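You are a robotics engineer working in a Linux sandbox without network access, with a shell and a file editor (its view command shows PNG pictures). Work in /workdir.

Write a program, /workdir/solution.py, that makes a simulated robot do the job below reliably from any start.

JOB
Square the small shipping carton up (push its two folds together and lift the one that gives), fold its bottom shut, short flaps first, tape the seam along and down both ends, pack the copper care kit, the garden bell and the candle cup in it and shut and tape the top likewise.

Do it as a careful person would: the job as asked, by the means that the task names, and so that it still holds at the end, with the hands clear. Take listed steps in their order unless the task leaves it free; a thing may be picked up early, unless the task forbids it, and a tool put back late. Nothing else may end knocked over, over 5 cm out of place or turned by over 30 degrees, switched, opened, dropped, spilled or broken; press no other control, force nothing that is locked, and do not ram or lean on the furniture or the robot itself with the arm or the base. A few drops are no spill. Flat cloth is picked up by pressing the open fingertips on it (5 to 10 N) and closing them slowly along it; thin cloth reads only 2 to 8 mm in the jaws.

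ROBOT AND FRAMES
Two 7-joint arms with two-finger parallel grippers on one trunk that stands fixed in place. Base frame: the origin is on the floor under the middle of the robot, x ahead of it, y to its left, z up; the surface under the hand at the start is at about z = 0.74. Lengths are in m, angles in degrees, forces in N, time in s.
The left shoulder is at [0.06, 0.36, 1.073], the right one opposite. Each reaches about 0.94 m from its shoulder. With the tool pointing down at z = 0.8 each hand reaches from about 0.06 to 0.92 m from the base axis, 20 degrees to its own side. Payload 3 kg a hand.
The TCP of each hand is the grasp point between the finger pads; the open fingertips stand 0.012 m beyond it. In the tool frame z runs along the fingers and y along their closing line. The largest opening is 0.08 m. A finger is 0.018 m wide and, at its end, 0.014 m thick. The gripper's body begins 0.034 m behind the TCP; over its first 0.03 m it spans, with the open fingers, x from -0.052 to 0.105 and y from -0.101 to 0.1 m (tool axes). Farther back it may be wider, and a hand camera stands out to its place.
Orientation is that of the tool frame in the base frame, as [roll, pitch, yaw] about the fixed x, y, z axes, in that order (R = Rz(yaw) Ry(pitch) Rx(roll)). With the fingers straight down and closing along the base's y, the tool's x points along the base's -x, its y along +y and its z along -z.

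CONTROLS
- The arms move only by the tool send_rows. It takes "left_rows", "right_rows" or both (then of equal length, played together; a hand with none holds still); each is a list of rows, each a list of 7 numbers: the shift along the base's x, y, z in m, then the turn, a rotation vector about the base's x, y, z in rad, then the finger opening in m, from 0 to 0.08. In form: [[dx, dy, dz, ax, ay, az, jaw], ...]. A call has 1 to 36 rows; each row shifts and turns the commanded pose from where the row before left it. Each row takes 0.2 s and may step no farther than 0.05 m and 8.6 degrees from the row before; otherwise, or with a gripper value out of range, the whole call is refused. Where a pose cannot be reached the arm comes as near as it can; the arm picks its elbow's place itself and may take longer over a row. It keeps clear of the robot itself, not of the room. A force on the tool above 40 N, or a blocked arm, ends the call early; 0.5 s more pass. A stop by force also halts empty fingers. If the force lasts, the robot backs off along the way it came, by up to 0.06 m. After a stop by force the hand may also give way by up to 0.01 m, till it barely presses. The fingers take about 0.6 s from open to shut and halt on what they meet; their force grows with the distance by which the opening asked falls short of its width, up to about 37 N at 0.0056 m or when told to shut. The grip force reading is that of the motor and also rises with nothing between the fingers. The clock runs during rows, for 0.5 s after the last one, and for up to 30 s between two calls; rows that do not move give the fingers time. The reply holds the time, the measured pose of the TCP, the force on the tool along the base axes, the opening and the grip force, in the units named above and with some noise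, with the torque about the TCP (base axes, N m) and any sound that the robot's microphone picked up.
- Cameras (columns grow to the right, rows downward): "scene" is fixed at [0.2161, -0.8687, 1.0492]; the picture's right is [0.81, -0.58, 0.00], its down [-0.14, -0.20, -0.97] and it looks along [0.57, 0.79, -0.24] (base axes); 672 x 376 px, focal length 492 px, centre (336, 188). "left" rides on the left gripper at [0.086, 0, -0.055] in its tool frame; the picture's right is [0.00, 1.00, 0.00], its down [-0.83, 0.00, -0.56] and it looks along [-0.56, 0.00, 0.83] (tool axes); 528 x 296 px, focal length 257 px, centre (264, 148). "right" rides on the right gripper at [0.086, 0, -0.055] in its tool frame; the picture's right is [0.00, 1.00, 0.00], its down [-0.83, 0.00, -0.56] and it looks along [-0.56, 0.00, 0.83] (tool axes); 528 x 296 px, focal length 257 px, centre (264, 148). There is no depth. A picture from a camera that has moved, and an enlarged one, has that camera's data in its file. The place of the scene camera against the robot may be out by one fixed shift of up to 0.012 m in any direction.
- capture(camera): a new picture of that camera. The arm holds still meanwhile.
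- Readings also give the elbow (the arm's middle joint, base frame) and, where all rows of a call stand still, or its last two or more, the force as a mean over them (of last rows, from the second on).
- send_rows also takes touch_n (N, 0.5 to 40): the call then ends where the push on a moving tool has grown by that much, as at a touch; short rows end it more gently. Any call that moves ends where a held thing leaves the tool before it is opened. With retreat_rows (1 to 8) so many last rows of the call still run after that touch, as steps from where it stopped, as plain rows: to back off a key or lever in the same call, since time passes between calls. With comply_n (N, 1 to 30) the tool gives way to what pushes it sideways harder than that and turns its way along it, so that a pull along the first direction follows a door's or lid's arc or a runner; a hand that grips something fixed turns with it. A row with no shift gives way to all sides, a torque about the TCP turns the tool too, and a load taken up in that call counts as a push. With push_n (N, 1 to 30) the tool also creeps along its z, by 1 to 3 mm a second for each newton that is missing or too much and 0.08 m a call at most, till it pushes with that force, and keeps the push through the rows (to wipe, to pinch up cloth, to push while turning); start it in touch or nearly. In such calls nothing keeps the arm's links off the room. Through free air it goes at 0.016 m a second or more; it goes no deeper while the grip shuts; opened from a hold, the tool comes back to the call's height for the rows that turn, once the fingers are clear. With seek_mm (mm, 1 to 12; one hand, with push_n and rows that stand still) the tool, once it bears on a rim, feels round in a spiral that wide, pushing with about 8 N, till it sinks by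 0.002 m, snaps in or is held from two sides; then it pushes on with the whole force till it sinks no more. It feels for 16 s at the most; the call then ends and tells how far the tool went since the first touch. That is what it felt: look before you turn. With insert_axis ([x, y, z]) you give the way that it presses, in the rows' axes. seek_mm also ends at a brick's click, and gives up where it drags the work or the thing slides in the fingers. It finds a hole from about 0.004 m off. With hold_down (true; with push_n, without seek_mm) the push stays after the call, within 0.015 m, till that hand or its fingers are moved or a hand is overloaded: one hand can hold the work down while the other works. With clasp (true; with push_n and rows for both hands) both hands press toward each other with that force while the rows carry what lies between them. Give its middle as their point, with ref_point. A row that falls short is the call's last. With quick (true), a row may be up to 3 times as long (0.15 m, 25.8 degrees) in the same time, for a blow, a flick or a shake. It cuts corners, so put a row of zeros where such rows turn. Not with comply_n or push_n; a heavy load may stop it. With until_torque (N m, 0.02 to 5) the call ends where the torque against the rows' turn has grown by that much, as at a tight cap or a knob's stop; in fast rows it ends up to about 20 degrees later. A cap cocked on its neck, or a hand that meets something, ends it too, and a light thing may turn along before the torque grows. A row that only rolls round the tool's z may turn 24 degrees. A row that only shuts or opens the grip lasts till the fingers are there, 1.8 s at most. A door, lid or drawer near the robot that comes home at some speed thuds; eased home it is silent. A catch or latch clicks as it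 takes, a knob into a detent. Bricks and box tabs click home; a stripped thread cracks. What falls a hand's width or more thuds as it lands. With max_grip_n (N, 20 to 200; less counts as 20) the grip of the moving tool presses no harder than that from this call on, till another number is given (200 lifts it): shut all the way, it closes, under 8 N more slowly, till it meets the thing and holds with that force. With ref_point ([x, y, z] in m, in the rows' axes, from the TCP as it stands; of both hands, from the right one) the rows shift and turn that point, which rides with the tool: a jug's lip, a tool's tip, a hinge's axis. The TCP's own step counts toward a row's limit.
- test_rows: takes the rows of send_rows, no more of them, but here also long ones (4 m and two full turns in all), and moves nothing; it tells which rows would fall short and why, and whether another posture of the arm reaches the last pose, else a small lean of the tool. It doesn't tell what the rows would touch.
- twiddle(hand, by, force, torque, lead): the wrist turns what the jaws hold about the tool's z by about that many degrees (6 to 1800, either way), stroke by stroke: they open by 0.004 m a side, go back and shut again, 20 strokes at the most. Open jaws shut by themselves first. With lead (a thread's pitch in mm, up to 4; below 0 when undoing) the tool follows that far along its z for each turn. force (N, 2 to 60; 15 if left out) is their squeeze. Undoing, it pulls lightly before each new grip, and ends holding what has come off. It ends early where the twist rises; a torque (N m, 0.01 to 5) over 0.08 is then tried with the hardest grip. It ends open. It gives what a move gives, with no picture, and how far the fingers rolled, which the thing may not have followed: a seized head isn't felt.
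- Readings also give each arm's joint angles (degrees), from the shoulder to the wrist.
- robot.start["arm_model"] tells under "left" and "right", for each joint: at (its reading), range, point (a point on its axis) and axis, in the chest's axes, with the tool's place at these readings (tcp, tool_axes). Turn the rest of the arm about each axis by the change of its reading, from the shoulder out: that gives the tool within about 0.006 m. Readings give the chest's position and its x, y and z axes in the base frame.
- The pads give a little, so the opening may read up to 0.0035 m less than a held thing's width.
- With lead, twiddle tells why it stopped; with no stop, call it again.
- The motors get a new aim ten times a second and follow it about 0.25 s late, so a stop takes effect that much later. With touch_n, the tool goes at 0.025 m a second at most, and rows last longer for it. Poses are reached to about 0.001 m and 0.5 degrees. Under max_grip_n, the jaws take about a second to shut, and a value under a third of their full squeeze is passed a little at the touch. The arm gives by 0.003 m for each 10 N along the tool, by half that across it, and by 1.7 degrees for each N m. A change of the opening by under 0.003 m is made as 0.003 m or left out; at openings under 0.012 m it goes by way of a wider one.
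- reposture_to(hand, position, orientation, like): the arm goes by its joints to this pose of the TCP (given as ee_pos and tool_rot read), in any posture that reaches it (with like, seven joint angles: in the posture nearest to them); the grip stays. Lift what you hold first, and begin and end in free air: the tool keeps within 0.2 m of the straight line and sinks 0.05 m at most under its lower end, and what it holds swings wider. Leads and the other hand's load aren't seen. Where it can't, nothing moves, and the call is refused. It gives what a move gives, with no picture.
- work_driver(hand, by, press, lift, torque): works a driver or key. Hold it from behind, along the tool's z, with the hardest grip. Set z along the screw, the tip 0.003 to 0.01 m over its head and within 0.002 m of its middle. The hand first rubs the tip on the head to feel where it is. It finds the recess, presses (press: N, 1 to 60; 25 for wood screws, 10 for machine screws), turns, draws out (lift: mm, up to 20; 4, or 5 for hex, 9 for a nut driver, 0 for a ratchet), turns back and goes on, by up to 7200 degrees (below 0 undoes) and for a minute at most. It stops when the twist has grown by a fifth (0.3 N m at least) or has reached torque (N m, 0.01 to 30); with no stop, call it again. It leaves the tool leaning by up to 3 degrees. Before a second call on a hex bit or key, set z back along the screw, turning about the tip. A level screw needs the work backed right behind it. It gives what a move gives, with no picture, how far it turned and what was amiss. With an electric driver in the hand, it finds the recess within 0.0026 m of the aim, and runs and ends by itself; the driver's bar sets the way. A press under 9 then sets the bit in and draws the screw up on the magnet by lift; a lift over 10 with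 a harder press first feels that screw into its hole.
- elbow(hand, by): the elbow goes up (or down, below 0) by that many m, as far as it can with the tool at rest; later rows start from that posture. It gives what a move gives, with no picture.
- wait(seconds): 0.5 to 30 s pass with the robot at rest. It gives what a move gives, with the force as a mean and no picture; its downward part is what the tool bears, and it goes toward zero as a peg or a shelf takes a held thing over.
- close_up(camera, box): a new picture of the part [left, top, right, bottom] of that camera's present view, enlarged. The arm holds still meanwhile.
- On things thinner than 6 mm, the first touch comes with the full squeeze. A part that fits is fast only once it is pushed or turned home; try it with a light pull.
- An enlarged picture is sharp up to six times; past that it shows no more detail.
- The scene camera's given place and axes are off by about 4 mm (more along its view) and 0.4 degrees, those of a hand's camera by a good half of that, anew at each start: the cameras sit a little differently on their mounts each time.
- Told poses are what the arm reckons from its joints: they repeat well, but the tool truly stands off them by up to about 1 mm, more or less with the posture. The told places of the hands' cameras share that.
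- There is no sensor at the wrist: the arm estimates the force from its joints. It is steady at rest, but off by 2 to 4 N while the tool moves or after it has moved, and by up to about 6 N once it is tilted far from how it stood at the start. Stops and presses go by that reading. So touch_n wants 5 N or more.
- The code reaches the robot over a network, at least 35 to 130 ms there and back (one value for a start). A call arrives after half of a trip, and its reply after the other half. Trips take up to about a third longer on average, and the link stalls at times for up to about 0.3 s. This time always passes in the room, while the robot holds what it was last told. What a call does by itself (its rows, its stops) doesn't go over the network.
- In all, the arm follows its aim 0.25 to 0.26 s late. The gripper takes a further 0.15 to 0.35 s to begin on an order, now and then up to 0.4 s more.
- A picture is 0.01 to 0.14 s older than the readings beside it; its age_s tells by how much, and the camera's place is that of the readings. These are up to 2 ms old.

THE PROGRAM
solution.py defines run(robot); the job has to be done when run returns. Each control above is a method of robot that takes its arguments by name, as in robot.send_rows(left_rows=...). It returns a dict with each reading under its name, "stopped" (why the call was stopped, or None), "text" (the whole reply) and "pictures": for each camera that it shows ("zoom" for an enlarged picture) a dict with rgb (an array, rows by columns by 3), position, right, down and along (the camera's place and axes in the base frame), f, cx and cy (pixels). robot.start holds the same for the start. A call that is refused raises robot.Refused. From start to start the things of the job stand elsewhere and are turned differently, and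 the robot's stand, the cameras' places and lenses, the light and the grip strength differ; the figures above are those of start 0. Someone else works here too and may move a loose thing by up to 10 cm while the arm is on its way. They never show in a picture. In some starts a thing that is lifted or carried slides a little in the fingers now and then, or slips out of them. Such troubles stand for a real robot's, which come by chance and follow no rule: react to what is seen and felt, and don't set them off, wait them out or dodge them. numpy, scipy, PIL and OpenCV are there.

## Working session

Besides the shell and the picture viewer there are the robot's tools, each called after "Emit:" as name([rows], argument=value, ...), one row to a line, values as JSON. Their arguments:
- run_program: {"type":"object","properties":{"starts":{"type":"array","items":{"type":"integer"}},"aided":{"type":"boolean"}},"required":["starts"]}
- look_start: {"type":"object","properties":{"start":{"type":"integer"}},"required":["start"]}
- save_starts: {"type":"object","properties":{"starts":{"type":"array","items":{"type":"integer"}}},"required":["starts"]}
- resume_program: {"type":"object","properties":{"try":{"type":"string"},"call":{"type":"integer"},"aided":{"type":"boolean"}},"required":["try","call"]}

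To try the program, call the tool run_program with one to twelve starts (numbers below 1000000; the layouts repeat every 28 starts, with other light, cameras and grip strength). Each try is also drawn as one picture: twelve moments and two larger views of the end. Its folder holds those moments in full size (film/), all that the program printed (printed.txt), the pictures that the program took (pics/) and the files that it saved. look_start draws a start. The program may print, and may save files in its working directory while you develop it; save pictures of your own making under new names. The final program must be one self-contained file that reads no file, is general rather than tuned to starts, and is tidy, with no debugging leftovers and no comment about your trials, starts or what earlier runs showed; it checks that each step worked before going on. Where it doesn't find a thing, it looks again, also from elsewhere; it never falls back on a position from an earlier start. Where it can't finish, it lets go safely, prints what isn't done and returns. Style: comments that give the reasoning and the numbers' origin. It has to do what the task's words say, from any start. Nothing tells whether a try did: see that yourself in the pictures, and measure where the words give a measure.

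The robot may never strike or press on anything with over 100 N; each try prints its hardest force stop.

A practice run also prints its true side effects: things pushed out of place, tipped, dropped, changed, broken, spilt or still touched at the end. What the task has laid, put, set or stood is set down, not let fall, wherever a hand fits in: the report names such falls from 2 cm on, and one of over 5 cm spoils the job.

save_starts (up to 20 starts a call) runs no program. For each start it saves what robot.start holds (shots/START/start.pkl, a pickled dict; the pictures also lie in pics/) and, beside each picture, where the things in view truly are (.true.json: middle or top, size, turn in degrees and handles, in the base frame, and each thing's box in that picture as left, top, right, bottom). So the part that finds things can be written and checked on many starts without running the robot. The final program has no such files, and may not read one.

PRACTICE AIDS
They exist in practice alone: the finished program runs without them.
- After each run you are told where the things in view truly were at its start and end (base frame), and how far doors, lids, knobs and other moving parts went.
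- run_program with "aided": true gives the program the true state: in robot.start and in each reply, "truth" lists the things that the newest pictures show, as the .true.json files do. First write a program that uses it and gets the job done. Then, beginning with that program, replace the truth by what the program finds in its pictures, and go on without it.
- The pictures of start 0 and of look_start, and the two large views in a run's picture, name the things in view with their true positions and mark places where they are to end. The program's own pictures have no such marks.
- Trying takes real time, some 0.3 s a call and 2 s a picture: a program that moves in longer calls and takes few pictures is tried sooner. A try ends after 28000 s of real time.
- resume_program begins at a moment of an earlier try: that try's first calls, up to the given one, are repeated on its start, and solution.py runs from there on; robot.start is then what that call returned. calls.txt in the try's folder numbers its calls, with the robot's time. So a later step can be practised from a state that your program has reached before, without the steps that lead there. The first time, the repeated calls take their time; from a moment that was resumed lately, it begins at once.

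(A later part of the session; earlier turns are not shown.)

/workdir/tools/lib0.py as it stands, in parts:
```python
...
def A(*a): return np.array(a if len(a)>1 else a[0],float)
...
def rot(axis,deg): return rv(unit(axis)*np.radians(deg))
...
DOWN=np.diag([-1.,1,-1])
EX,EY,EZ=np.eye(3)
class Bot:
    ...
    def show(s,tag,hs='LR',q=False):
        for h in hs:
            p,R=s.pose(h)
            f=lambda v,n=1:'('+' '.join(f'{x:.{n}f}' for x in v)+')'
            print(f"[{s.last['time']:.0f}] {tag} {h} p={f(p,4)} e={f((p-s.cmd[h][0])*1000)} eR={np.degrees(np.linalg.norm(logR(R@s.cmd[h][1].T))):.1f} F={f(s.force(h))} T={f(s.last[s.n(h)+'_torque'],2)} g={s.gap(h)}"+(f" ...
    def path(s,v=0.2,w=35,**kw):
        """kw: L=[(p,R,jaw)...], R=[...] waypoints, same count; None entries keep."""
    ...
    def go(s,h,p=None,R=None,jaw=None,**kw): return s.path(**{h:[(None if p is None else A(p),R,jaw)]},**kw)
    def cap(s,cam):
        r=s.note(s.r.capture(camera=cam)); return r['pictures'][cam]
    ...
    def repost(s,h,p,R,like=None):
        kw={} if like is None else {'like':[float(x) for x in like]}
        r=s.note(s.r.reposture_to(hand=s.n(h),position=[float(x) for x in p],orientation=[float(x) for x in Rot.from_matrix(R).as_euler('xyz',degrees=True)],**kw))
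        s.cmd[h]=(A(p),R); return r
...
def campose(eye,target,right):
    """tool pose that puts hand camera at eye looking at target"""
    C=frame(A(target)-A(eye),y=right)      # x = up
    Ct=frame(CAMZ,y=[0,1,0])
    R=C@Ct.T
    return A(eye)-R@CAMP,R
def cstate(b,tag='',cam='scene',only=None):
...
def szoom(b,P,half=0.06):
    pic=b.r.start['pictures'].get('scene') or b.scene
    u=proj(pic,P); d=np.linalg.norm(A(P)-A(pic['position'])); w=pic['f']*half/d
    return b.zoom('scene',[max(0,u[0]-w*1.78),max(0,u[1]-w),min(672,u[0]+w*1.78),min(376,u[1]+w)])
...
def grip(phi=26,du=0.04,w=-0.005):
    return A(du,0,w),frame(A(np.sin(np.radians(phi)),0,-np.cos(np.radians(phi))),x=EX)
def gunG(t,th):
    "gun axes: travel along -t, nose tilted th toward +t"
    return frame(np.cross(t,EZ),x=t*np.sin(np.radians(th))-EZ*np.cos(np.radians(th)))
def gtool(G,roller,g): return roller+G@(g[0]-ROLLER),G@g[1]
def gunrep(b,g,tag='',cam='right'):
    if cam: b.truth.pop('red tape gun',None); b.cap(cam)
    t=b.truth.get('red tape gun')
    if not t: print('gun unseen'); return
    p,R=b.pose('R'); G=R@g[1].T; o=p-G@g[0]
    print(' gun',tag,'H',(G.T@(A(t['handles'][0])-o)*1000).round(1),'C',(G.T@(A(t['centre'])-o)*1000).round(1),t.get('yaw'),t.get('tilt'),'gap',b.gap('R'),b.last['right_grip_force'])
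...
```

```bash
cd /workdir && cat tools/geo.py tools/kin.py tools/k4.py tools/last.sh tools/mk.sh tools/lay.py; cat ex/e23.py; cat runs/038_start20/printed.txt | cut -c1-220
```

```text
import sys; sys.path.insert(0,'/workdir/tools')
from kin import *
from lib0 import *
def boxpts(lo,hi,st=0.012):
    g=[np.linspace(a,b,max(2,int((b-a)/st)+2)) for a,b in zip(lo,hi)]
    P=np.stack(np.meshgrid(*g,indexing='ij'),-1).reshape(-1,3)
    m=(np.isclose(P,lo)|np.isclose(P,hi)).any(1); return np.c_[P[m],np.zeros(m.sum())]
def caps(a,b,r,n=8): return np.c_[np.linspace(a,b,n),np.full(n,r)]
def handpts(jaw,fingers=True):
    L=[boxpts((-.022,-.101,-.064),(.022,.101,-.034)),boxpts((-.031,-.101,-.1),(.031,.101,-.064)),boxpts((.075,-.02,-.07),(.105,.02,-.04)),boxpts((-.052,-.02,-.1),(-.03,.02,-.06)),
       caps((.085,0,-.06),(.03,0,-.12),.007),caps((0,0,-.135),(0,0,-.22),.046)]
    if fingers: L+=[boxpts((-.009,jaw/2,-.034),(.009,jaw/2+.014,.012)),boxpts((-.009,-jaw/2-.014,-.034),(.009,-jaw/2,.012))]
    return np.vstack(L)
def tf(S,p,R): return np.c_[S[:,:3]@R.T+p,S[:,3]]
def armpts(h,q):
    p,R,P,Ax=ARM[h].fk(q); b=Ax[5]*(1 if h=='R' else -1); W=P[5]; E=P[3]; f=Ax[4]
    top=p-R[:,2]*0.207
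    return np.vstack([caps(W,top,.052),caps(W,W+b*.075,.055),caps(W+b*.085,W-f*.22+b*.03,.04),caps(W-f*.2,E,.06),caps(E,P[0],.065)])
def gunpts():
    a=np.linspace(0,6.28,24); L=[boxpts((-.06,-.011,-.019),(.075,.011,.019))]
    for w in (-.027,0,.027):
        L+=[np.c_[.132+.053*np.cos(a),.028+.053*np.sin(a),a*0+w,a*0],np.c_[.2368+.012*np.cos(a),-.0324+.012*np.sin(a),a*0+w,a*0],caps((.15,-.03,w),(.2255,-.0074,w),0.001)]
    return np.vstack(L)
from scipy.spatial.distance import cdist
def dist(S,T): return (cdist(S[:,:3],T[:,:3])-S[:,3,None]-T[None,:,3]).min()
def follow(h,poses,q=None):
    arm=ARM[h]; q=(ARM['R'].at if q is None else q).copy(); out=[]; p0,R0=arm.fk(q)[:2]
    for p,R,*_ in poses:
        n=10; dr=logR(R@R0.T)
        for i in range(1,n+1): q,e=arm.ik(p0+(p-p0)*i/n,rv(dr*i/n)@R0,q,it=12,null=0.05)
        p0,R0=p,R; out.append((q.copy(),e))
    return out
def rep(h,name,q,e):
    arm=ARM[h]; m=np.degrees(np.minimum(q-arm.lim[:,0],arm.lim[:,1]-q))
    W=arm.fk(q)[2]; return f"{name:6s}{h} e{e*1000:3.0f} m{m.min():3.0f}(j{m.argmin()+1}) r{np.linalg.norm(W[5]-W[0]):.2f} q{np.degrees(q).round().astype(int).tolist()}"
import numpy as np,pickle
from scipy.spatial.transform import Rotation as Rot
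from scipy.optimize import least_squares
def rod(a,t):
    x,y,z=a;K=np.array([[0,-z,y],[z,0,-x],[-y,x,0]]);return np.eye(3)+np.sin(t)*K+(1-np.cos(t))*K@K
class Arm:
    def __init__(s,m,chest=(0,0,1.073)):
        s.at=np.radians(m['at']);s.lim=np.radians(m['range']);s.pt=np.array(m['point'])+chest
        s.ax=np.array(m['axis']);s.ax/=np.linalg.norm(s.ax,axis=1)[:,None]
        s.tcp=np.array(m['tcp'])+chest;s.R=Rot.from_matrix(np.array(m['tool_axes']).T).as_matrix()
    def fk(s,q):
        R=np.eye(3);t=np.zeros(3);P=[];Ax=[]
        for i in range(7):
            P.append(R@s.pt[i]+t);Ax.append(R@s.ax[i])
            Ri=rod(s.ax[i],q[i]-s.at[i]);t=R@(s.pt[i]-Ri@s.pt[i])+t;R=R@Ri
        return R@s.tcp+t,R@s.R,np.array(P),np.array(Ax)
    def ik(s,p,R,q0,it=60,null=0.1):
        q=q0.copy();mid=s.lim.mean(1);half=(s.lim[:,1]-s.lim[:,0])/2
        for k in range(it):
            pp,RR,P,Ax=s.fk(q)
            e=np.r_[p-pp,0.3*Rot.from_matrix(R@RR.T).as_rotvec()]
            if np.linalg.norm(e)<2e-4 and k>3:break
            J=np.vstack([np.cross(Ax,pp-P).T,0.3*Ax.T])
            Jp=J.T@np.linalg.inv(J@J.T+1e-4*np.eye(6))
            u=(q-mid)/half
            dq=Jp@e+(np.eye(7)-Jp@J)@(-null*u**5)
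            n=np.abs(dq).max()
            if n>0.3:dq*=0.3/n
            q=np.clip(q+dq,s.lim[:,0]+0.01,s.lim[:,1]-0.01)
        return q,np.linalg.norm(e)
    def best(s,p,R,n=12,seed=0):
        rng=np.random.default_rng(seed);out=[]
        for k in range(n):
            q0=s.at if k==0 else s.at+rng.normal(0,1,7)*[.5,.4,.7,.4,1.2,.7,1.5]
            q0=np.clip(q0,s.lim[:,0]+.1,s.lim[:,1]-.1)
            q,e=s.ik(p,R,q0)
            if e<1e-3:
                m=np.minimum(q-s.lim[:,0],s.lim[:,1]-q).min();out.append((np.degrees(m),np.degrees(q)))
        out.sort(key=lambda x:-x[0]);return out
st=pickle.load(open('/workdir/shots/0/start.pkl','rb'))
ARM={'L':Arm(st['arm_model']['left']),'R':Arm(st['arm_model']['right'])}
if __name__=='__main__':
    np.set_printoptions(precision=4,suppress=True)
    print(ARM['R'].fk(np.radians([-19.4,38.4,-7,85.2,4.5,57.2,-28.5]))[:2])
    for h in 'LR':
        print(ARM[h].fk(np.radians([0,0,0,90,0,90,0])))
from geo import *
g=grip()
rng=np.random.default_rng(0)
for cx,cy in ((0.67,-0.11),):
  for psi in (0,-15,-30,-45,-60,-75):
    print('==',cx,cy,psi)
    s=rot(EZ,psi)@EX; l=np.cross(EZ,s)
    for zt in (0.855,):
        C=A(cx,cy,zt)
        def gp(x,z,th=0): return gtool(gunG(s,th),C+s*x+EZ*z,g)
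        N=['far','mid','near']; ps=[gp(.13,-.06,0),gp(0,.01,20),gp(-.13,-.06,53)]
        for n,(p,R) in zip(N,ps):
            arm=ARM['R']; S=[]
            for k in range(60):
                q0=arm.lim[:,0]+rng.random(7)*(arm.lim[:,1]-arm.lim[:,0]); q0[0]=rng.uniform(-1.5,1); q0[1]=rng.uniform(0,1.5)
                q,e=arm.ik(p,R,q0,null=0)
                if e<1e-3 and q[1]>0:
                    P=arm.fk(q)[2]; ax=unit(P[5]-P[0]); up=unit(EZ-ax*ax[2]); side=np.cross(ax,up); E=P[3]-P[0]
                    S.append((np.degrees(np.arctan2(E@side,E@up)),np.degrees(q).round().astype(int)))
            S.sort(key=lambda x:x[0]); seen=set(); o=[]
            for sw,q in S:
                key=(int(sw//25),q[5]>0,q[4]>0)
                if key not in seen and -30<sw<130: seen.add(key); o.append(f"sw{sw:.0f}:[{q[3]},{q[4]},{q[5]},{q[6]}]")
            print('  ',n,' '.join(o))
#!/bin/bash
# montage of the pictures of the last run: cols scale [pattern]
cd /workdir; d=$(ls -d runs/* | tail -1); python3 tools/mont.py v/a.png ${1:-3} ${2:-0.8} $(ls $d/pics/*${3}*.png | grep -v /000_)
#!/bin/bash
cd /workdir; cat tools/lib0.py "$@" > solution.py; python3 -m py_compile solution.py
import json,glob,numpy as np
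def lay(i):
    T={}
    for f in glob.glob(f'/workdir/shots/{i}/pics/000_*.true.json'):
        d=json.load(open(f)); d=d if isinstance(d,list) else d.get('things',d)
        for t in d: T[t['name'].replace('small shipping carton','c').strip()]=t
    return T
if __name__=='__main__':
  names=set()
  for i in range(28):
    T=lay(i); names|=set(T)
    f=lambda k:('%5.2f %5.2f %4d'%(*T[k]['centre'][:2],T[k]['yaw'])) if k in T else ' '*16
    print('%2d'%i,'|'.join(f(k) for k in ('c','copper care kit','garden bell','candle cup','red tape gun','carton leaflet')))
  print([n for n in names if not n.startswith('c ')])
  for i in (12,17,18,19,25,4,7):
    T=lay(i); print(i,[(k,t['centre'],t.get('size'),t.get('yaw')) for k,t in T.items() if not k.startswith('c ') and k not in ('c','copper care kit','garden bell','candle cup','red tape gun')])
def run(robot):
    b=Bot(robot); g=grip()
    b.go('L',A(0.5,0.45,1.1),DOWN)
    for cx,cy,psi,zt in ((0.63,-0.11,-45,0.855),(0.69,-0.11,-45,0.93),(0.63,-0.11,-60,0.855),(0.69,-0.03,-60,0.93),(0.66,-0.11,-70,0.855)):
        print('==',cx,cy,psi,zt)
        s=rot(EZ,psi)@EX; l=np.cross(EZ,s); C=A(cx,cy,zt)
        def gp(x,z,th=0): return gtool(gunG(s,th),C+s*x+EZ*z,g)
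        try: r=b.repost('R',*gp(.15,.03,5),like=(-65,65,100,110,-110,25,10))
        except robot.Refused as e: print('refused',e); continue
        print('over',b.q('R'))
        for n,p in (('far',gp(.13,-.06,5)),('edge',gp(.12,.01,5)),('mid',gp(0,.01,15)),('edge',gp(-.12,.01,53)),('near',gp(-.125,-.06,53)),('off',gp(-.17,-.06,45))):
            t=b.last['time']; b.path(R=[p],v=0.1,w=30); print(n,b.q('R'),round(b.last['time']-t,1))
   NOTE heard: rip
   NOTE heard: rip
[211] tilt R p=(0.4701 -0.1163 1.0863) e=(0.0 0.2 -1.1) eR=0.8 F=(4.1 1.8 1.2) T=(-0.01 -0.28 0.00) g=0.0223 q=(-81 69 112 159 51 -10 -164)
 gun tilt H [-0.5 -1.2 -4.4] C [92.4 17.9 -2.1] -2.0 89 gap 0.0223 24.7
   NOTE heard: rip
[214] (-0.1, 0.005) R p=(0.4390 -0.1164 1.0804) e=(-0.9 0.1 -1.4) eR=1.2 F=(4.6 1.3 2.1) T=(-0.04 -0.45 0.05) g=0.0223 q=(-82 74 113 165 48 -15 -165)
  <> c=[0.679, -0.044, 0.871] yaw=180.0 tilt=90 
[215] (-0.112, 0.004) R p=(0.4280 -0.1169 1.0796) e=(0.1 -0.4 -1.2) eR=1.4 F=(4.7 1.7 2.9) T=(0.01 -0.47 -0.09) g=0.0223 q=(-82 75 114 166 48 -17 -164)
  <> c=[0.678, -0.044, 0.872] yaw=180.0 tilt=90 
[216] (-0.119, -0.002) R p=(0.4204 -0.1170 1.0743) e=(-0.5 -0.5 -0.5) eR=1.7 F=(3.5 2.9 4.1) T=(-0.02 -0.91 -0.10) g=0.0229 q=(-82 78 113 167 51 -19 -169)
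  <> c=[0.679, -0.044, 0.872] yaw=180.0 tilt=90 
[218] (-0.121, -0.01) R p=(0.4176 -0.1169 1.0672) e=(-1.3 -0.4 0.4) eR=1.9 F=(-0.7 2.9 6.7) T=(0.18 -0.90 -0.16) g=0.0238 q=(-81 79 112 168 49 -20 -169)
  <> c=[0.679, -0.044, 0.871] yaw=180.0 tilt=90 
[219] (-0.116, -0.025) R p=(0.4238 -0.1168 1.0525) e=(-0.1 -0.3 0.7) eR=2.2 F=(1.5 2.2 5.5) T=(-0.13 -1.05 -0.04) g=0.0259 q=(-80 81 108 168 46 -21 -171)
  <> c=[0.679, -0.044, 0.871] yaw=180.0 tilt=90 
[221] (-0.111, -0.04) R p=(0.4281 -0.1161 1.0370) e=(-0.8 0.4 0.2) eR=2.4 F=(1.8 2.2 5.9) T=(-0.03 -1.06 -0.17) g=0.0281 q=(-79 82 104 168 44 -22 -172)
  <> c=[0.679, -0.044, 0.871] yaw=180.0 tilt=90 
[223] (-0.106, -0.06) R p=(0.4326 -0.1164 1.0176) e=(-1.3 0.1 0.8) eR=2.7 F=(0.6 2.8 6.8) T=(-0.28 -1.20 -0.22) g=0.031 q=(-78 84 99 167 40 -23 -174)
  <> c=[0.679, -0.044, 0.871] yaw=180.0 tilt=90 
 gun down H [  0.9 -15.   -8.8] C [81.2 35.8  2.2] -8.0 79 gap 0.031 25.3
[225] -0.12 R p=(0.4524 -0.1162 1.0431) e=(-0.9 0.3 1.4) eR=2.7 F=(1.8 2.5 7.0) T=(-0.15 -1.43 -0.07) g=0.0329 q=(-81 68 108 161 52 -9 -162)
  <> c=[0.679, -0.045, 0.871] yaw=180.0 tilt=90 
[226] -0.135 R p=(0.4382 -0.1172 1.0423) e=(-0.1 -0.7 0.6) eR=2.8 F=(3.3 1.7 6.5) T=(-0.09 -1.23 -0.03) g=0.0329 q=(-82 70 109 163 52 -11 -161)
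  <> c=[0.679, -0.045, 0.871] yaw=180.0 tilt=90 
[228] -0.15 R p=(0.4227 -0.1173 1.0424) e=(-0.6 -0.8 0.7) eR=2.6 F=(4.0 2.5 7.0) T=(-0.35 -1.36 -0.15) g=0.0329 q=(-83 71 110 166 52 -12 -160)
  <> c=[0.679, -0.045, 0.871] yaw=180.0 tilt=90 
[229] -0.18 R p=(0.3927 -0.1172 1.0423) e=(-0.6 -0.7 0.6) eR=2.5 F=(3.4 1.2 6.6) T=(-0.29 -1.38 -0.20) g=0.0329 q=(-83 75 113 170 57 -17 -163)
  <> c=[0.671, -0.045, 0.878] yaw=180.0 tilt=90 
   NOTE left hand out of reach, approached as far as the arm can: row 6 (row 6: the arm is stretched; short by 0.025 m and 6.0 degrees)
```

View /workdir/start0/pics/000_scene.png

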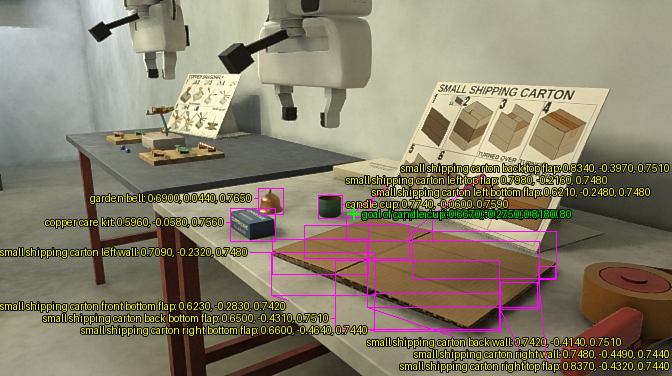

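```bash
cd /workdir && cat shots/20/pics/000_scene.true.json | head -c 6000
```

```text
{"time_s": 0.0, "things": [{"name": "small shipping carton", "centre": [0.69, -0.075, 0.742], "size": [0.22, 0.111, 0.004], "yaw": -90.0, "tilt": 0, "foot_top_z": [0.74, 0.743]}, {"name": "copper care kit", "centre": [0.715, 0.345, 0.756], "size": [0.092, 0.05, 0.032], "yaw": 86.0, "tilt": 0, "foot_top_z": [0.74, 0.772], "box": [225, 158, 260, 184]}, {"name": "small shipping carton inside", "top": [0.64, -0.075, 0.818], "size": [0.208, 0.138], "yaw": -90.0}, {"name": "garden bell", "centre": [0.826, 0.197, 0.765], "size": [0.053, 0.053, 0.051], "yaw": -48.0, "tilt": 0, "foot_top_z": [0.74, 0.791], "box": [303, 165, 325, 189]}, {"name": "candle cup", "centre": [0.55, 0.226, 0.759], "size": [0.049, 0.048, 0.038], "yaw": -122.0, "tilt": 0, "foot_top_z": [0.74, 0.778], "box": [180, 187, 207, 212]}, {"name": "small shipping carton back bottom flap", "centre": [0.596, -0.225, 0.751], "handles": [[0.566, -0.261, 0.751]], "moves": "turns", "axis": [0.0, -1.0, 0.0], "pivot": [0.634, -0.225, 0.751], "now": 0.0, "shut_open": [90.0, 0.0], "box": [280, 258, 413, 348]}, {"name": "small shipping carton right bottom flap", "centre": [0.6, -0.26, 0.744], "handles": [[0.57, -0.236, 0.744]], "moves": "turns", "axis": [0.0, 1.0, -0.03], "pivot": [0.638, -0.26, 0.744], "now": -0.0, "shut_open": [90.0, 0.0], "box": [307, 297, 414, 350]}, {"name": "small shipping carton front bottom flap", "centre": [0.596, -0.075, 0.742], "handles": [[0.566, -0.039, 0.742]], "moves": "turns", "axis": [0.0, 1.0, 0.0], "pivot": [0.634, -0.075, 0.742], "now": 0.0, "shut_open": [90.0, 0.0], "box": [239, 240, 316, 298]}, {"name": "small shipping carton back wall", "centre": [0.69, -0.225, 0.751], "moves": "turns", "axis": [-1.0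, 0.0, 0.0], "pivot": [0.69, -0.335, 0.749], "now": 178.0, "shut_open": [90.0, 0.0], "box": [319, 239, 473, 327]}, {"name": "small shipping carton left bottom flap", "centre": [0.6, -0.04, 0.748], "handles": [[0.57, -0.064, 0.749]], "moves": "turns", "axis": [0.0, -1.0, 0.03], "pivot": [0.638, -0.04, 0.748], "now": 0.0, "shut_open": [90.0, 0.0], "box": [241, 228, 321, 271]}, {"name": "small shipping carton right wall", "centre": [0.69, -0.26, 0.744], "moves": "turns", "axis": [-1.0, 0.0, 0.0], "pivot": [0.69, -0.185, 0.743], "now": 2.0, "shut_open": [90.0, 0.0], "box": [415, 300, 471, 328]}, {"name": "small shipping carton left wall", "centre": [0.69, -0.04, 0.748], "moves": "turns", "axis": [-1.0, 0.0, 0.0], "pivot": [0.69, -0.115, 0.749], "now": 2.0, "shut_open": [90.0, 0.0], "box": [277, 214, 371, 257]}, {"name": "small shipping carton back top flap", "centre": [0.784, -0.225, 0.751], "handles": [[0.814, -0.225, 0.751]], "moves": "turns", "axis": [0.0, 1.0, 0.0], "pivot": [0.746, -0.225, 0.751], "now": 0.0, "shut_open": [90.0, 0.0], "box": [374, 229, 504, 296]}, {"name": "small shipping carton right top flap", "centre": [0.78, -0.26, 0.744], "handles": [[0.81, -0.26, 0.744]], "moves": "turns", "axis": [0.0, -1.0, 0.03], "pivot": [0.742, -0.26, 0.744], "now": -0.0, "shut_open": [90.0, 0.0], "box": [473, 282, 502, 298]}, {"name": "small shipping carton front top flap", "centre": [0.784, -0.075, 0.742], "handles": [[0.814, -0.075, 0.742]], "moves": "turns", "axis": [0.0, -1.0, 0.0], "pivot": [0.746, -0.075, 0.742], "now": 0.0, "shut_open": [90.0, 0.0]}, {"name": "small shipping carton left top flap", "centre": [0.78, -0.04, 0.748], "handles": [[0.81, -0.04, 0.748]], "moves": "turns", "axis": [0.0, 1.0, -0.03], "pivot": [0.742, -0.04, 0.748], "now": 0.0, "shut_open": [90.0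, 0.0], "box": [324, 205, 402, 239]}]}
```

```bash
cd /workdir && ls v runs/038_start20/pics runs/034_start20/pics runs/033_start20/pics | head -120; cat runs/033_start20/printed.txt | cut -c1-200; cat runs/034_start20/printed.txt | cut -c1-200; cat runs/036_start20/printed.txt | cut -c1-200
```

```text
runs/033_start20/pics:
116_scene.json
116_scene.png
117_scene.json
117_scene.png
119_scene.json
119_scene.png
121_right.json
121_right.png
130_right.json
130_right.png
133_right.json
133_right.png
138_right.json
138_right.png
140_scene.json
140_scene.png
142_scene.json
142_scene.png
144_scene.json
144_scene.png
146_scene.json
146_scene.png

runs/034_start20/pics:
148_scene.json
148_scene.png
149_scene.json
149_scene.png
158_scene.json
158_scene.png
159_right.json
159_right.png
160_zoom.json
160_zoom.png
162_scene.json
162_scene.png
163_left.json
163_left.png
165_left.json
165_left.png
167_left.json
167_left.png
169_left.json
169_left.png

runs/038_start20/pics:
173_left.json
173_left.png
174_scene.json
174_scene.png
177_right.json
177_right.png
180_left.json
180_left.png
182_left.json
182_left.png
184_left.json
184_left.png
186_left.json
186_left.png
188_left.json
188_left.png
190_left.json
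190_left.png
192_left.json
192_left.png
193_right.json
193_right.png
196_left.json
196_left.png
198_left.json
198_left.png
200_left.json
200_left.png
202_left.json
202_left.png
203_zoom.json
203_zoom.png
205_left.json
205_left.png

v:
a.png
b.png
  <0> c=[0.683, -0.045, 0.871] yaw=-180.0 tilt=90 bbf=84.4 fbf=84.5 lbf=93.3 rbf=97.1 
[ 0.68   -0.1215  0.871 ] [1.     0.0045 0.    ]
[147] hold L p=(0.6024 -0.1226 0.9433) e=(0.0 -0.3 7.3) eR=0.3 F=(-1.0 3.5 21.7) T=(0.25 0.32 -0.04) g=0.0596
  <hold> c=[0.683, -0.045, 0.871] yaw=-180.0 tilt=90 bbf=90.5 fbf=90.4 lbf=93.3 rbf=97.1 
[160] pre R p=(0.6754 -0.5331 0.8648) e=(0.9 -0.7 0.8) eR=0.2 F=(0.5 0.8 -0.2) T=(-0.08 0.07 -0.20) g=0.0502 q=(-61 38 40 121 -41 11 -181)
[163] at R p=(0.6747 -0.5325 0.7666) e=(0.2 -0.1 2.6) eR=0.4 F=(-1.5 0.1 4.6) T=(0.04 0.10 -0.33) g=0.0502
[164] shut R p=(0.6749 -0.5326 0.7663) e=(0.4 -0.2 2.3) eR=0.4 F=(-1.7 0.2 5.9) T=(-0.21 0.15 -0.38) g=0.0221
 gun shut H [-0.6 -0.6 -3.6] C [92.8 18.  -0.9] 10.0 1 gap 0.0221 25.5
 gun up H [-0.1  0.3 -3.6] C [93.1 18.3 -1.3] 10.0 1 gap 0.022 24.9
   NOTE right hand out of reach, approached as far as the arm can: row 13 (row 13: the arm is stretched; short by 0.01 m and 5.0 degrees)
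[174] over R p=(0.7918 -0.3231 1.1805) e=(0.0 0.0 0.0) eR=0.0 F=(-0.1 0.7 -2.0) T=(-0.29 0.16 -0.32) g=0.022 q=(-20 58 52 26 -9 105 -127)
[178] by R p=(0.8535 -0.1155 1.0722) e=(1.1 0.2 0.3) eR=0.6 F=(1.4 1.3 -2.8) T=(-0.07 0.23 -0.22) g=0.022 q=(-14 68 52 43 17 70 -88)
 gun by H [ 0.2 -0.2 -3.4] C [93.4 17.1 -1.6] -77.0 89 gap 0.022 24.6
[179] 0.128 L p=(0.6024 -0.1238 0.9431) e=(0.0 -1.5 7.1) eR=0.3 F=(-0.5 3.4 23.2) T=(0.00 0.49 0.03) g=0.0596
[179] 0.128 R p=(0.8417 -0.1156 1.0730) e=(1.3 0.2 1.1) eR=0.6 F=(1.1 1.5 -2.8) T=(-0.27 -0.01 -0.38) g=0.022
  <0.128> c=[0.683, -0.046, 0.871] yaw=-180.0 tilt=90 bbf=90.5 fbf=90.4 lbf=93.3 rbf=97.1 
[180] 0.124 L p=(0.6024 -0.1238 0.9431) e=(0.0 -1.5 7.1) eR=0.3 F=(-0.2 3.4 23.0) T=(0.02 0.50 0.04) g=0.0596
[180] 0.124 R p=(0.8378 -0.1155 1.0718) e=(1.4 0.3 -0.1) eR=0.8 F=(3.6 2.1 -1.7) T=(-0.30 -0.35 -0.11) g=0.022
  <0.124> c=[0.683, -0.046, 0.871] yaw=-180.0 tilt=90 bbf=90.5 fbf=90.4 lbf=93.3 rbf=97.1 
[181] 0.12 L p=(0.6024 -0.1238 0.9431) e=(0.0 -1.5 7.1) eR=0.2 F=(0.0 3.5 22.8) T=(0.00 0.49 0.05) g=0.0596
[181] 0.12 R p=(0.8350 -0.1161 1.0725) e=(2.6 -0.3 0.6) eR=1.2 F=(6.2 2.9 -1.2) T=(-0.22 -0.65 -0.18) g=0.022
  <0.12> c=[0.683, -0.046, 0.871] yaw=-180.0 tilt=90 bbf=90.5 fbf=90.4 lbf=93.3 rbf=97.1 
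   NOTE heard: rip
[182] 0.116 L p=(0.6024 -0.1238 0.9431) e=(0.0 -1.5 7.1) eR=0.2 F=(-0.2 3.5 22.6) T=(0.00 0.49 0.00) g=0.0596
[182] 0.116 R p=(0.8314 -0.1162 1.0725) e=(3.0 -0.4 0.6) eR=1.5 F=(6.9 1.3 -2.8) T=(0.03 -0.81 -0.35) g=0.0221
  <0.116> c=[0.683, -0.046, 0.871] yaw=-180.0 tilt=90 bbf=90.5 fbf=90.4 lbf=93.3 rbf=97.1 
   NOTE heard: rip
[183] (0.116, -0.03) R p=(0.8309 -0.1166 1.0969) e=(2.5 0.9 0.0) eR=1.3 F=(5.9 0.8 -4.8) T=(0.05 -0.72 -0.31) g=0.0221
   NOTE heard: rip
[185] (0.116, -0.005) R p=(0.8311 -0.1163 1.1228) e=(2.7 1.2 0.9) eR=1.2 F=(5.3 1.4 -2.0) T=(-0.17 -0.47 -0.16) g=0.0221
   NOTE heard: rip
[186] (0.112, 0.005) R p=(0.8261 -0.1156 1.1321) e=(1.7 1.9 0.2) eR=0.7 F=(4.9 0.4 -1.5) T=(-0.11 -0.45 -0.33) g=0.0223
[187] (0.1, 0.008) R p=(0.8131 -0.1161 1.1354) e=(0.7 1.4 0.5) eR=0.4 F=(3.3 1.4 -0.6) T=(-0.11 0.26 -0.28) g=0.022
[189] (0.08, 0.008) R p=(0.7933 -0.1152 1.1355) e=(0.9 2.3 0.6) eR=0.4 F=(2.8 0.6 -0.5) T=(0.09 0.16 -0.21) g=0.022
   NOTE heard: rip
[190] (0.05, 0.008) R p=(0.7631 -0.1157 1.1356) e=(0.7 1.8 0.7) eR=0.4 F=(2.6 1.0 -0.1) T=(-0.01 0.24 -0.27) g=0.022
   NOTE heard: rip
[192] (0.02, 0.008) R p=(0.7341 -0.1157 1.1353) e=(1.7 1.8 0.4) eR=0.5 F=(3.4 1.1 2.7) T=(0.14 0.19 -0.16) g=0.022
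  <mid> c=[0.683, -0.046, 0.871] yaw=-180.0 tilt=90 
 gun mid H [ 0.3 -0.4 -3.6] C [94.2 16.3 -1.8] -111.0 88 gap 0.022 24.4
   NOTE heard: rip
  <Lfree> c=[0.679, -0.044, 0.871] yaw=180.0 tilt=90 bbf=90.5 fbf=90.4 lbf=93.3 rbf=97.1 
[199] L L p=(0.6938 0.0424 0.9663) e=(-0.7 1.8 -11.9) eR=0.7 F=(0.2 4.3 -0.5) T=(-0.44 0.40 0.33) g=0.0598 q=(-11 42 27 102 95 69 30)
   NOTE heard: rip
[201] (-0.01, 0.008) R p=(0.7046 -0.1158 1.1354) e=(2.2 1.7 0.5) eR=0.4 F=(1.7 1.9 1.9) T=(-0.17 0.26 -0.32) g=0.022
  <-0.01> c=[0.679, -0.044, 0.871] yaw=180.0 tilt=90 bbf=90.4 fbf=90.4 lbf=93.3 rbf=97.1 
   NOTE heard: rip
[202] (-0.04, 0.008) R p=(0.6740 -0.1158 1.1352) e=(1.6 1.7 0.3) eR=0.5 F=(3.7 1.2 4.2) T=(-0.04 0.29 -0.17) g=0.022
  <-0.04> c=[0.679, -0.044, 0.871] yaw=180.0 tilt=90 bbf=90.4 fbf=90.4 lbf=93.3 rbf=97.1 
dict_keys(['c', 'copper care kit', 'c inside', 'candle cup', 'red tape gun', 'c front bottom flap', 'c left bottom flap', 'c right bottom flap', 'c back bottom flap', 'c front top flap', 'c left wall'
   NOTE heard: rip, rip
[211] tilt R p=(0.4696 -0.1160 1.0859) e=(-0.5 0.5 -1.5) eR=0.6 F=(3.0 1.9 1.1) T=(-0.05 -0.22 -0.11) g=0.0223 q=(-81 68 112 159 52 -10 -165)
 gun tilt H [-0.3 -0.6 -4. ] C [92.5 18.6 -1. ] -2.0 89 gap 0.0223 24.9
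   NOTE left hand out of reach, approached as far as the arm can: row 3 (row 3: the arm is stretched; short by 0.02 m and 0.0 degrees)
   NOTE left hand out of reach, approached as far as the arm can: row 7 (row 7: the arm is stretched; short by 0.006 m and 0.0 degrees)
[219] L L p=(0.7068 -0.1153 0.9528) e=(0.0 0.0 0.0) eR=0.0 F=(0.0 2.9 1.4) T=(-0.17 -0.04 -0.14) g=0.0797 q=(36 68 -0 28 0 84 36)
[222] (-0.1, 0.005) R p=(0.4155 -0.1166 1.0553) e=(-0.9 -0.1 -0.8) eR=1.2 F=(3.0 3.5 1.6) T=(-0.07 -0.44 -0.26) g=0.022 q=(-79 86 104 171 36 -27 -174)
[223] (-0.114, 0.003) R p=(0.3951 -0.1167 1.0450) e=(-1.2 -0.2 -0.6) eR=1.2 F=(0.5 1.0 3.5) T=(-0.23 -0.56 -0.45) g=0.022 q=(-78 93 102 174 39 -34 -184)
   NOTE right hand out of reach, approached as far as the arm can: row 2 (row 2: joint 4, 6 at its end (1 is at the shoulder); short by 0.005 m and 0.0 degrees)
[224] (-0.119, -0.008) R p=(0.3964 -0.1172 1.0400) e=(0.0 0.0 0.0) eR=0.0 F=(2.9 1.8 -2.9) T=(0.11 0.31 -0.29) g=0.022 q=(-78 94 102 174 41 -32 -185)
   NOTE right hand out of reach, approached as far as the arm can: row 3 (row 3: joint 4, 6 at its end (1 is at the shoulder); short by 0.007 m and 1.0 degrees)
[226] (-0.119, -0.03) R p=(0.3958 -0.1175 1.0294) e=(0.0 0.0 0.0) eR=0.0 F=(2.1 1.8 -2.0) T=(0.02 0.34 -0.20) g=0.022 q=(-79 95 99 174 39 -32 -186)
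   NOTE right hand out of reach, approached as far as the arm can: row 4 (row 4: joint 2, 4, 6 at its end (1 is at the shoulder); short by 0.007 m and 1.0 degrees)
[228] (-0.119, -0.06) R p=(0.3954 -0.1181 1.0131) e=(0.0 0.0 0.0) eR=0.0 F=(3.4 2.4 -3.1) T=(-0.06 0.35 0.01) g=0.022 q=(-79 97 95 174 38 -33 -190)
  <down> c=[0.685, -0.045, 0.871] yaw=-179.0 tilt=90 
 gun down H [ -0.1   0.1 -10.6] C [91.9 17.3  8.7] -13.0 85 gap 0.022 25.3
[230] 55 R p=(0.4139 -0.1164 1.0091) e=(0.5 0.1 -0.4) eR=0.5 F=(2.0 1.4 -4.9) T=(0.16 0.29 -0.41) g=0.022 q=(-78 87 96 171 35 -27 -173)
[231] 48 R p=(0.4313 -0.1160 1.0258) e=(-0.1 0.5 -0.1) eR=0.4 F=(3.4 1.9 -4.3) T=(-0.06 0.20 -0.04) g=0.022 q=(-79 79 103 167 43 -20 -166)
[233] 42 R p=(0.4490 -0.1162 1.0378) e=(0.6 0.3 -0.2) eR=0.3 F=(0.9 1.2 -3.8) T=(0.14 0.19 -0.29) g=0.022 q=(-80 70 106 162 49 -11 -160)
[234] 36 R p=(0.4664 -0.1161 1.0480) e=(-0.1 0.4 -0.4) eR=0.3 F=(2.1 1.7 -4.1) T=(-0.09 0.25 -0.25) g=0.022 q=(-82 61 108 158 52 -1 -153)
[235] -0.135 R p=(0.4512 -0.1168 1.0483) e=(0.7 -0.3 -0.1) eR=0.4 F=(2.6 1.5 -2.9) T=(0.04 0.40 -0.25) g=0.022 q=(-84 62 110 160 52 -3 -152)
   NOTE heard: snap
[237] -0.15 R p=(0.4359 -0.1165 1.0480) e=(0.4 0.0 -0.4) eR=0.3 F=(4.7 1.6 -3.9) T=(0.11 0.26 0.08) g=0.022 q=(-85 64 112 163 52 -4 -152)
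[238] -0.18 R p=(0.4062 -0.1164 1.0487) e=(0.7 0.1 0.3) eR=0.3 F=(3.1 1.7 -3.7) T=(-0.14 0.20 -0.14) g=0.022 q=(-87 67 115 168 53 -8 -150)
```

View /workdir/runs/038_start20/film.png

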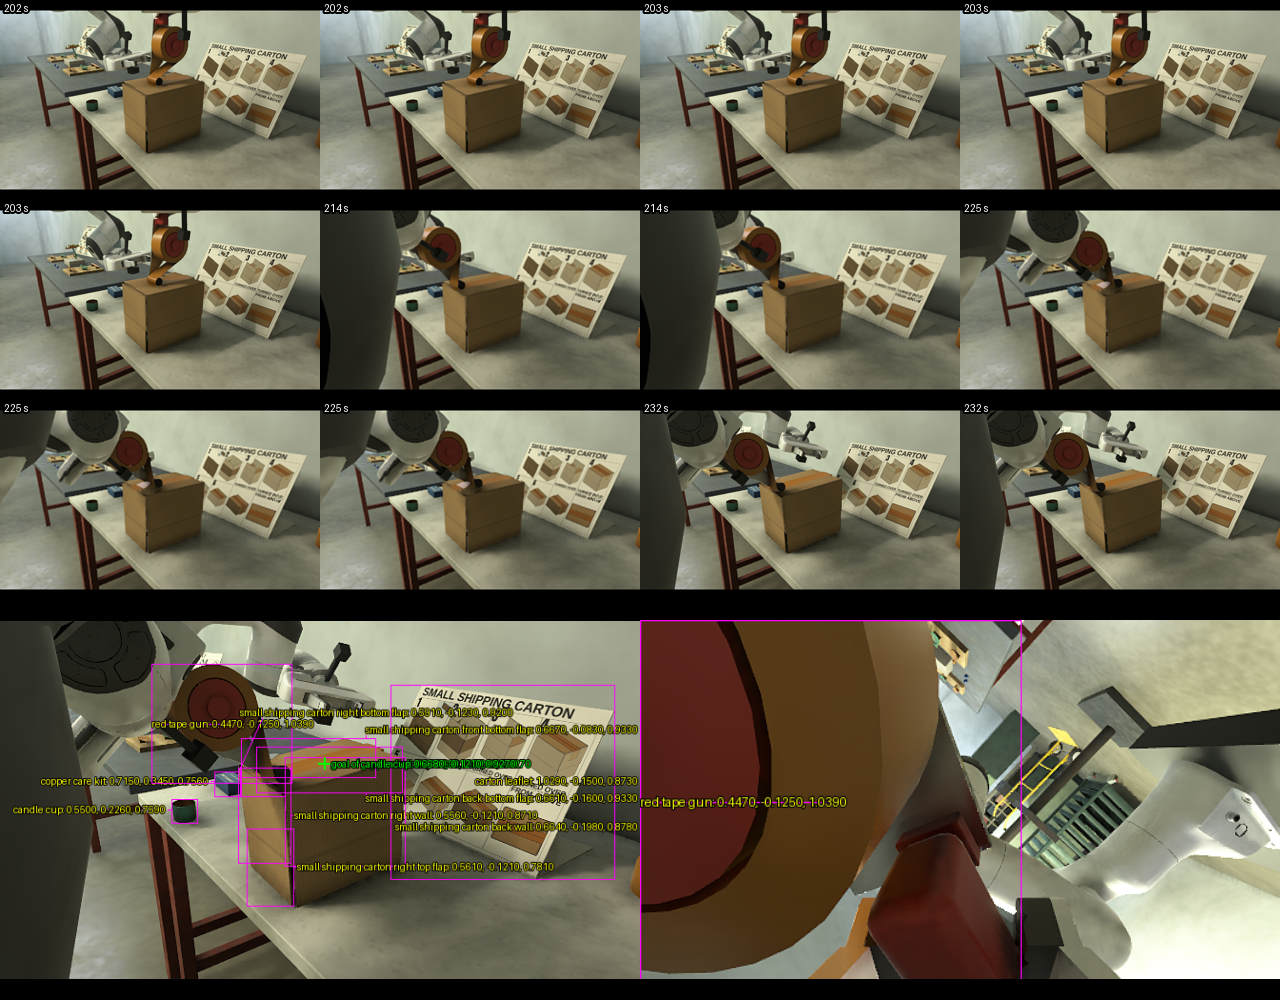

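```bash
cd /workdir && cat > ex/e25.py <<'E'
def run(robot):
    b=Bot(robot); b.jaw['R']=0; b.scene=b.cap('scene')
    C=A(0.675,-0.1215,0.871); s=EX; l=EY
    g=grip()
    zt=C[2]+0.0555+0.0036
    def gp(x,z,th=0): return gtool(gunG(s,th),A(C[0],C[1],zt+z)+s*x,g)
    b.path(R=[gp(-0.04,0.007),gp(-0.10,0.007,8),gp(-0.1136,0.007,12)],v=0.03,w=20); b.show('edge','R',True); cstate(b,'',cam='left',only='none')
    for al,th in ((30,22),(60,36),(90,48)):
        r=0.012-0.004+0.004*al/90
        x=-0.1136-r*np.sin(np.radians(al))-0.003*(al<90); z=r*np.cos(np.radians(al))
        b.path(R=[gp(x,z,th)],v=0.02,w=15); b.show((al,round(x,4),round(z,4)),'R',True); cstate(b,'',cam='left',only='none')
    gunrep(b,g,'corner')
    for x,z,th in ((-0.1226,-0.015,50),(-0.1206,-0.03,50),(-0.1186,-0.045,50),(-0.1166,-0.06,50)):
        b.path(R=[gp(x,z,th)],v=0.02); b.show((x,z),'R',True); cstate(b,'',cam='left',only='none')
    szoom(b,A(0.56,-0.12,0.89),0.08)
    gunrep(b,g,'down')
    for x in (-0.125,-0.135,-0.15,-0.17):
        b.path(R=[gp(x,-0.06,42)],v=0.03); b.show(x,'R',True); cstate(b,'',cam='left',only='none')
    b.path(R=[gp(-0.17,0.05,20)],v=0.1)
    szoom(b,A(0.56,-0.12,0.89),0.08)
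    b.go('L',A(0.72,0.0,1.03),DOWN); 
    b.go('L',R=rot(EZ,-90)@DOWN); b.show('q','L',True)
    b.repost('L',*campose(A(0.88,-0.0,1.05),A(0.79,-0.12,0.89),A(-0.7,0.7,0))); b.show('q','L',True); b.cap('left')
E
tools/mk.sh ex/e25.py
```

```text
(no output)
```

Emit:
resume_program(try="034_start20", call=137, aided=true)

```text
start 20: the program crashed; ended at 240 s after 33 calls; force stops 0; side effects: ship gun is still touched; picture: runs/039_start20/film.png
truly, at the start (base frame, m): small shipping carton middle [0.69, -0.075, 0.742], turned -90.0 degrees; copper care kit middle [0.715, 0.345, 0.756], turned 86.0 degrees; small shipping carton inside top [0.64, -0.075, 0.818], turned -90.0 degrees; garden bell middle [0.826, 0.197, 0.765], turned -48.0 degrees; candle cup middle [0.55, 0.226, 0.759], turned -122.0 degrees; small shipping carton back bottom flap middle [0.596, -0.225, 0.751], turned to 0.0 degrees (shut 90.0, open 0.0); small shipping carton right bottom flap middle [0.6, -0.26, 0.744], turned to -0.0 degrees (shut 90.0, open 0.0); small shipping carton front bottom flap middle [0.596, -0.075, 0.742], turned to 0.0 degrees (shut 90.0, open 0.0); small shipping carton back wall middle [0.69, -0.225, 0.751], turned to 178.0 degrees (shut 90.0, open 0.0); small shipping carton left bottom flap middle [0.6, -0.04, 0.748], turned to 0.0 degrees (shut 90.0, open 0.0); small shipping carton right wall middle [0.69, -0.26, 0.744], turned to 2.0 degrees (shut 90.0, open 0.0); small shipping carton left wall middle [0.69, -0.04, 0.748], turned to 2.0 degrees (shut 90.0, open 0.0); small shipping carton back top flap middle [0.784, -0.225, 0.751], turned to 0.0 degrees (shut 90.0, open 0.0); small shipping carton right top flap middle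 [0.78, -0.26, 0.744], turned to -0.0 degrees (shut 90.0, open 0.0); small shipping carton front top flap middle [0.784, -0.075, 0.742], turned to 0.0 degrees (shut 90.0, open 0.0); small shipping carton left top flap middle [0.78, -0.04, 0.748], turned to 0.0 degrees (shut 90.0, open 0.0)
truly, at the end (base frame, m): small shipping carton middle [0.685, -0.045, 0.871], turned -179.0 degrees; copper care kit middle [0.715, 0.345, 0.756], turned 86.0 degrees; small shipping carton inside top [0.686, -0.122, 0.921], turned -179.0 degrees; candle cup middle [0.55, 0.226, 0.759], turned -122.0 degrees; red tape gun middle [0.503, -0.119, 1.132], turned -3.0 degrees; small shipping carton front bottom flap middle [0.686, -0.083, 0.927], turned to 90.4 degrees (shut 90.0, open 0.0); small shipping carton left bottom flap middle [0.757, -0.119, 0.921], turned to 93.3 degrees (shut 90.0, open 0.0); small shipping carton back bottom flap middle [0.68, -0.16, 0.927], turned to 90.3 degrees (shut 90.0, open 0.0); small shipping carton right bottom flap middle [0.609, -0.124, 0.919], turned to 96.9 degrees (shut 90.0, open 0.0); small shipping carton left wall middle [0.795, -0.12, 0.871], turned to 87.4 degrees (shut 90.0, open 0.0); small shipping carton right wall middle [0.571, -0.123, 0.871], turned to 87.4 degrees (shut 90.0, open 0.0); small shipping carton back wall middle [0.681, -0.198, 0.871], turned to 92.6 degrees (shut 90.0, open 0.0); small shipping carton front top flap middle [0.685, -0.045, 0.778], turned to 0.9 degrees (shut 90.0, open 0.0); small shipping carton right top flap middle [0.571, -0.123, 0.782], turned to 0.0 degrees (shut 90.0, open 0.0); small shipping carton back top flap middle [0.681, -0.198, 0.778], turned to 0.5 degrees (shut 90.0, open 0.0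); carton leaflet middle [1.029, -0.15, 0.873], turned -90.0 degrees
truly, parts that move: small shipping carton back bottom flap turns from 90 (shut) to 0 (open) degrees: 0 at the start, 0 to 90.4 on the way, 90.3 at the end; small shipping carton right bottom flap turns from 90 (shut) to 0 (open) degrees: -0 at the start, -0 to 97.1 on the way, 96.9 at the end; small shipping carton front bottom flap turns from 90 (shut) to 0 (open) degrees: 0 at the start, 0 to 90.4 on the way, 90.4 at the end; small shipping carton back wall turns from 90 (shut) to 0 (open) degrees: 178 at the start, 92.6 to 178 on the way, 92.6 at the end; small shipping carton left bottom flap turns from 90 (shut) to 0 (open) degrees: 0 at the start, 0 to 93.3 on the way, 93.3 at the end; small shipping carton right wall turns from 90 (shut) to 0 (open) degrees: 2 at the start, 2 to 87.4 on the way, 87.4 at the end; small shipping carton left wall turns from 90 (shut) to 0 (open) degrees: 2 at the start, 2 to 87.4 on the way, 87.4 at the end; small shipping carton back top flap turns from 90 (shut) to 0 (open) degrees: 0 at the start, 0 to 0.5 on the way, 0.5 at the end
=[0.682, -0.045, 0.871] yaw=-180.0 tilt=90 
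[223] (-0.1186, -0.045) R p=(0.4264 -0.1166 1.0364) e=(-0.1 -0.1 -0.0) eR=0.4 F=(1.9 2.0 -3.3) T=(-0.05 0.49 -0.30) g=0.022 q=(-80 78 105 168 43 -19 -165)
  <> c=[0.684, -0.045, 0.871] yaw=-179.0 tilt=90 
[224] (-0.1166, -0.06) R p=(0.4289 -0.1163 1.0216) e=(0.4 0.2 0.2) eR=0.4 F=(1.8 2.4 -2.7) T=(-0.01 0.28 -0.45) g=0.022 q=(-79 80 101 168 40 -20 -166)
  <> c=[0.685, -0.045, 0.871] yaw=-179.0 tilt=90 
 gun down H [-0.  -0.4 -3.4] C [93.1 17.7 -1. ] -2.0 89 gap 0.022 24.8
[226] -0.125 R p=(0.4428 -0.1161 1.0380) e=(0.4 0.4 -0.0) eR=0.4 F=(2.7 2.0 -4.4) T=(0.03 0.36 -0.24) g=0.022 q=(-81 70 107 163 48 -11 -158)
  <> c=[0.685, -0.045, 0.871] yaw=-179.0 tilt=90 
[227] -0.135 R p=(0.4328 -0.1163 1.0380) e=(0.4 0.2 -0.0) eR=0.5 F=(3.1 1.8 -4.1) T=(0.11 0.37 -0.05) g=0.022 q=(-82 71 108 165 47 -12 -158)
  <> c=[0.685, -0.045, 0.871] yaw=-179.0 tilt=90 
[228] -0.15 R p=(0.4185 -0.1161 1.0380) e=(1.1 0.4 -0.0) eR=0.5 F=(3.0 0.8 -4.4) T=(0.17 0.25 -0.26) g=0.022 q=(-83 72 109 167 47 -14 -157)
  <> c=[0.685, -0.045, 0.871] yaw=-179.0 tilt=90 
[230] -0.17 R p=(0.3979 -0.1164 1.0382) e=(0.5 0.1 0.2) eR=0.5 F=(4.1 1.9 -4.3) T=(0.09 0.35 -0.28) g=0.022 q=(-84 74 110 171 47 -16 -156)
  <> c=[0.685, -0.045, 0.871] yaw=-179.0 tilt=90 
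[240] q L p=(0.7212 -0.0008 1.0306) e=(1.2 -0.8 0.6) eR=0.2 F=(-0.1 1.6 0.9) T=(-0.23 0.10 0.11) g=0.0598 q=(19 43 15 62 -11 76 -57)
Traceback (most recent call last):
  File "solution.py", line 185, in run
    b.repost('L',*campose(A(0.88,-0.0,1.05),A(0.79,-0.12,0.89),A(-0.7,0.7,0))); b.show('q','L',True); b.cap('left')
    ~~~~~~~~^^^^^^^^^^^^^^^^^^^^^^^^^^^^^^^^^^^^^^^^^^^^^^^^^^^^^^^^^^^^^^^^^^
  File "solution.py", line 79, in repost
    r=s.note(s.r.reposture_to(hand=s.n(h),position=[float(x) for x in p],orientation=[float(x) for x in Rot.from_matrix(R).as_euler('xyz',degrees=True)],**kw))
             ~~~~~~~~~~~~~~~~^^^^^^^^^^^^^^^^^^^^^^^^^^^^^^^^^^^^^^^^^^^^^^^^^^^^^^^^^^^^^^^^^^^^^^^^^^^^^^^^^^^^^^^^^^^^^^^^^^^^^^^^^^^^^^^^^^^^^^^^^^^^^^^^^
Refused: it found no way there; nothing moved
```

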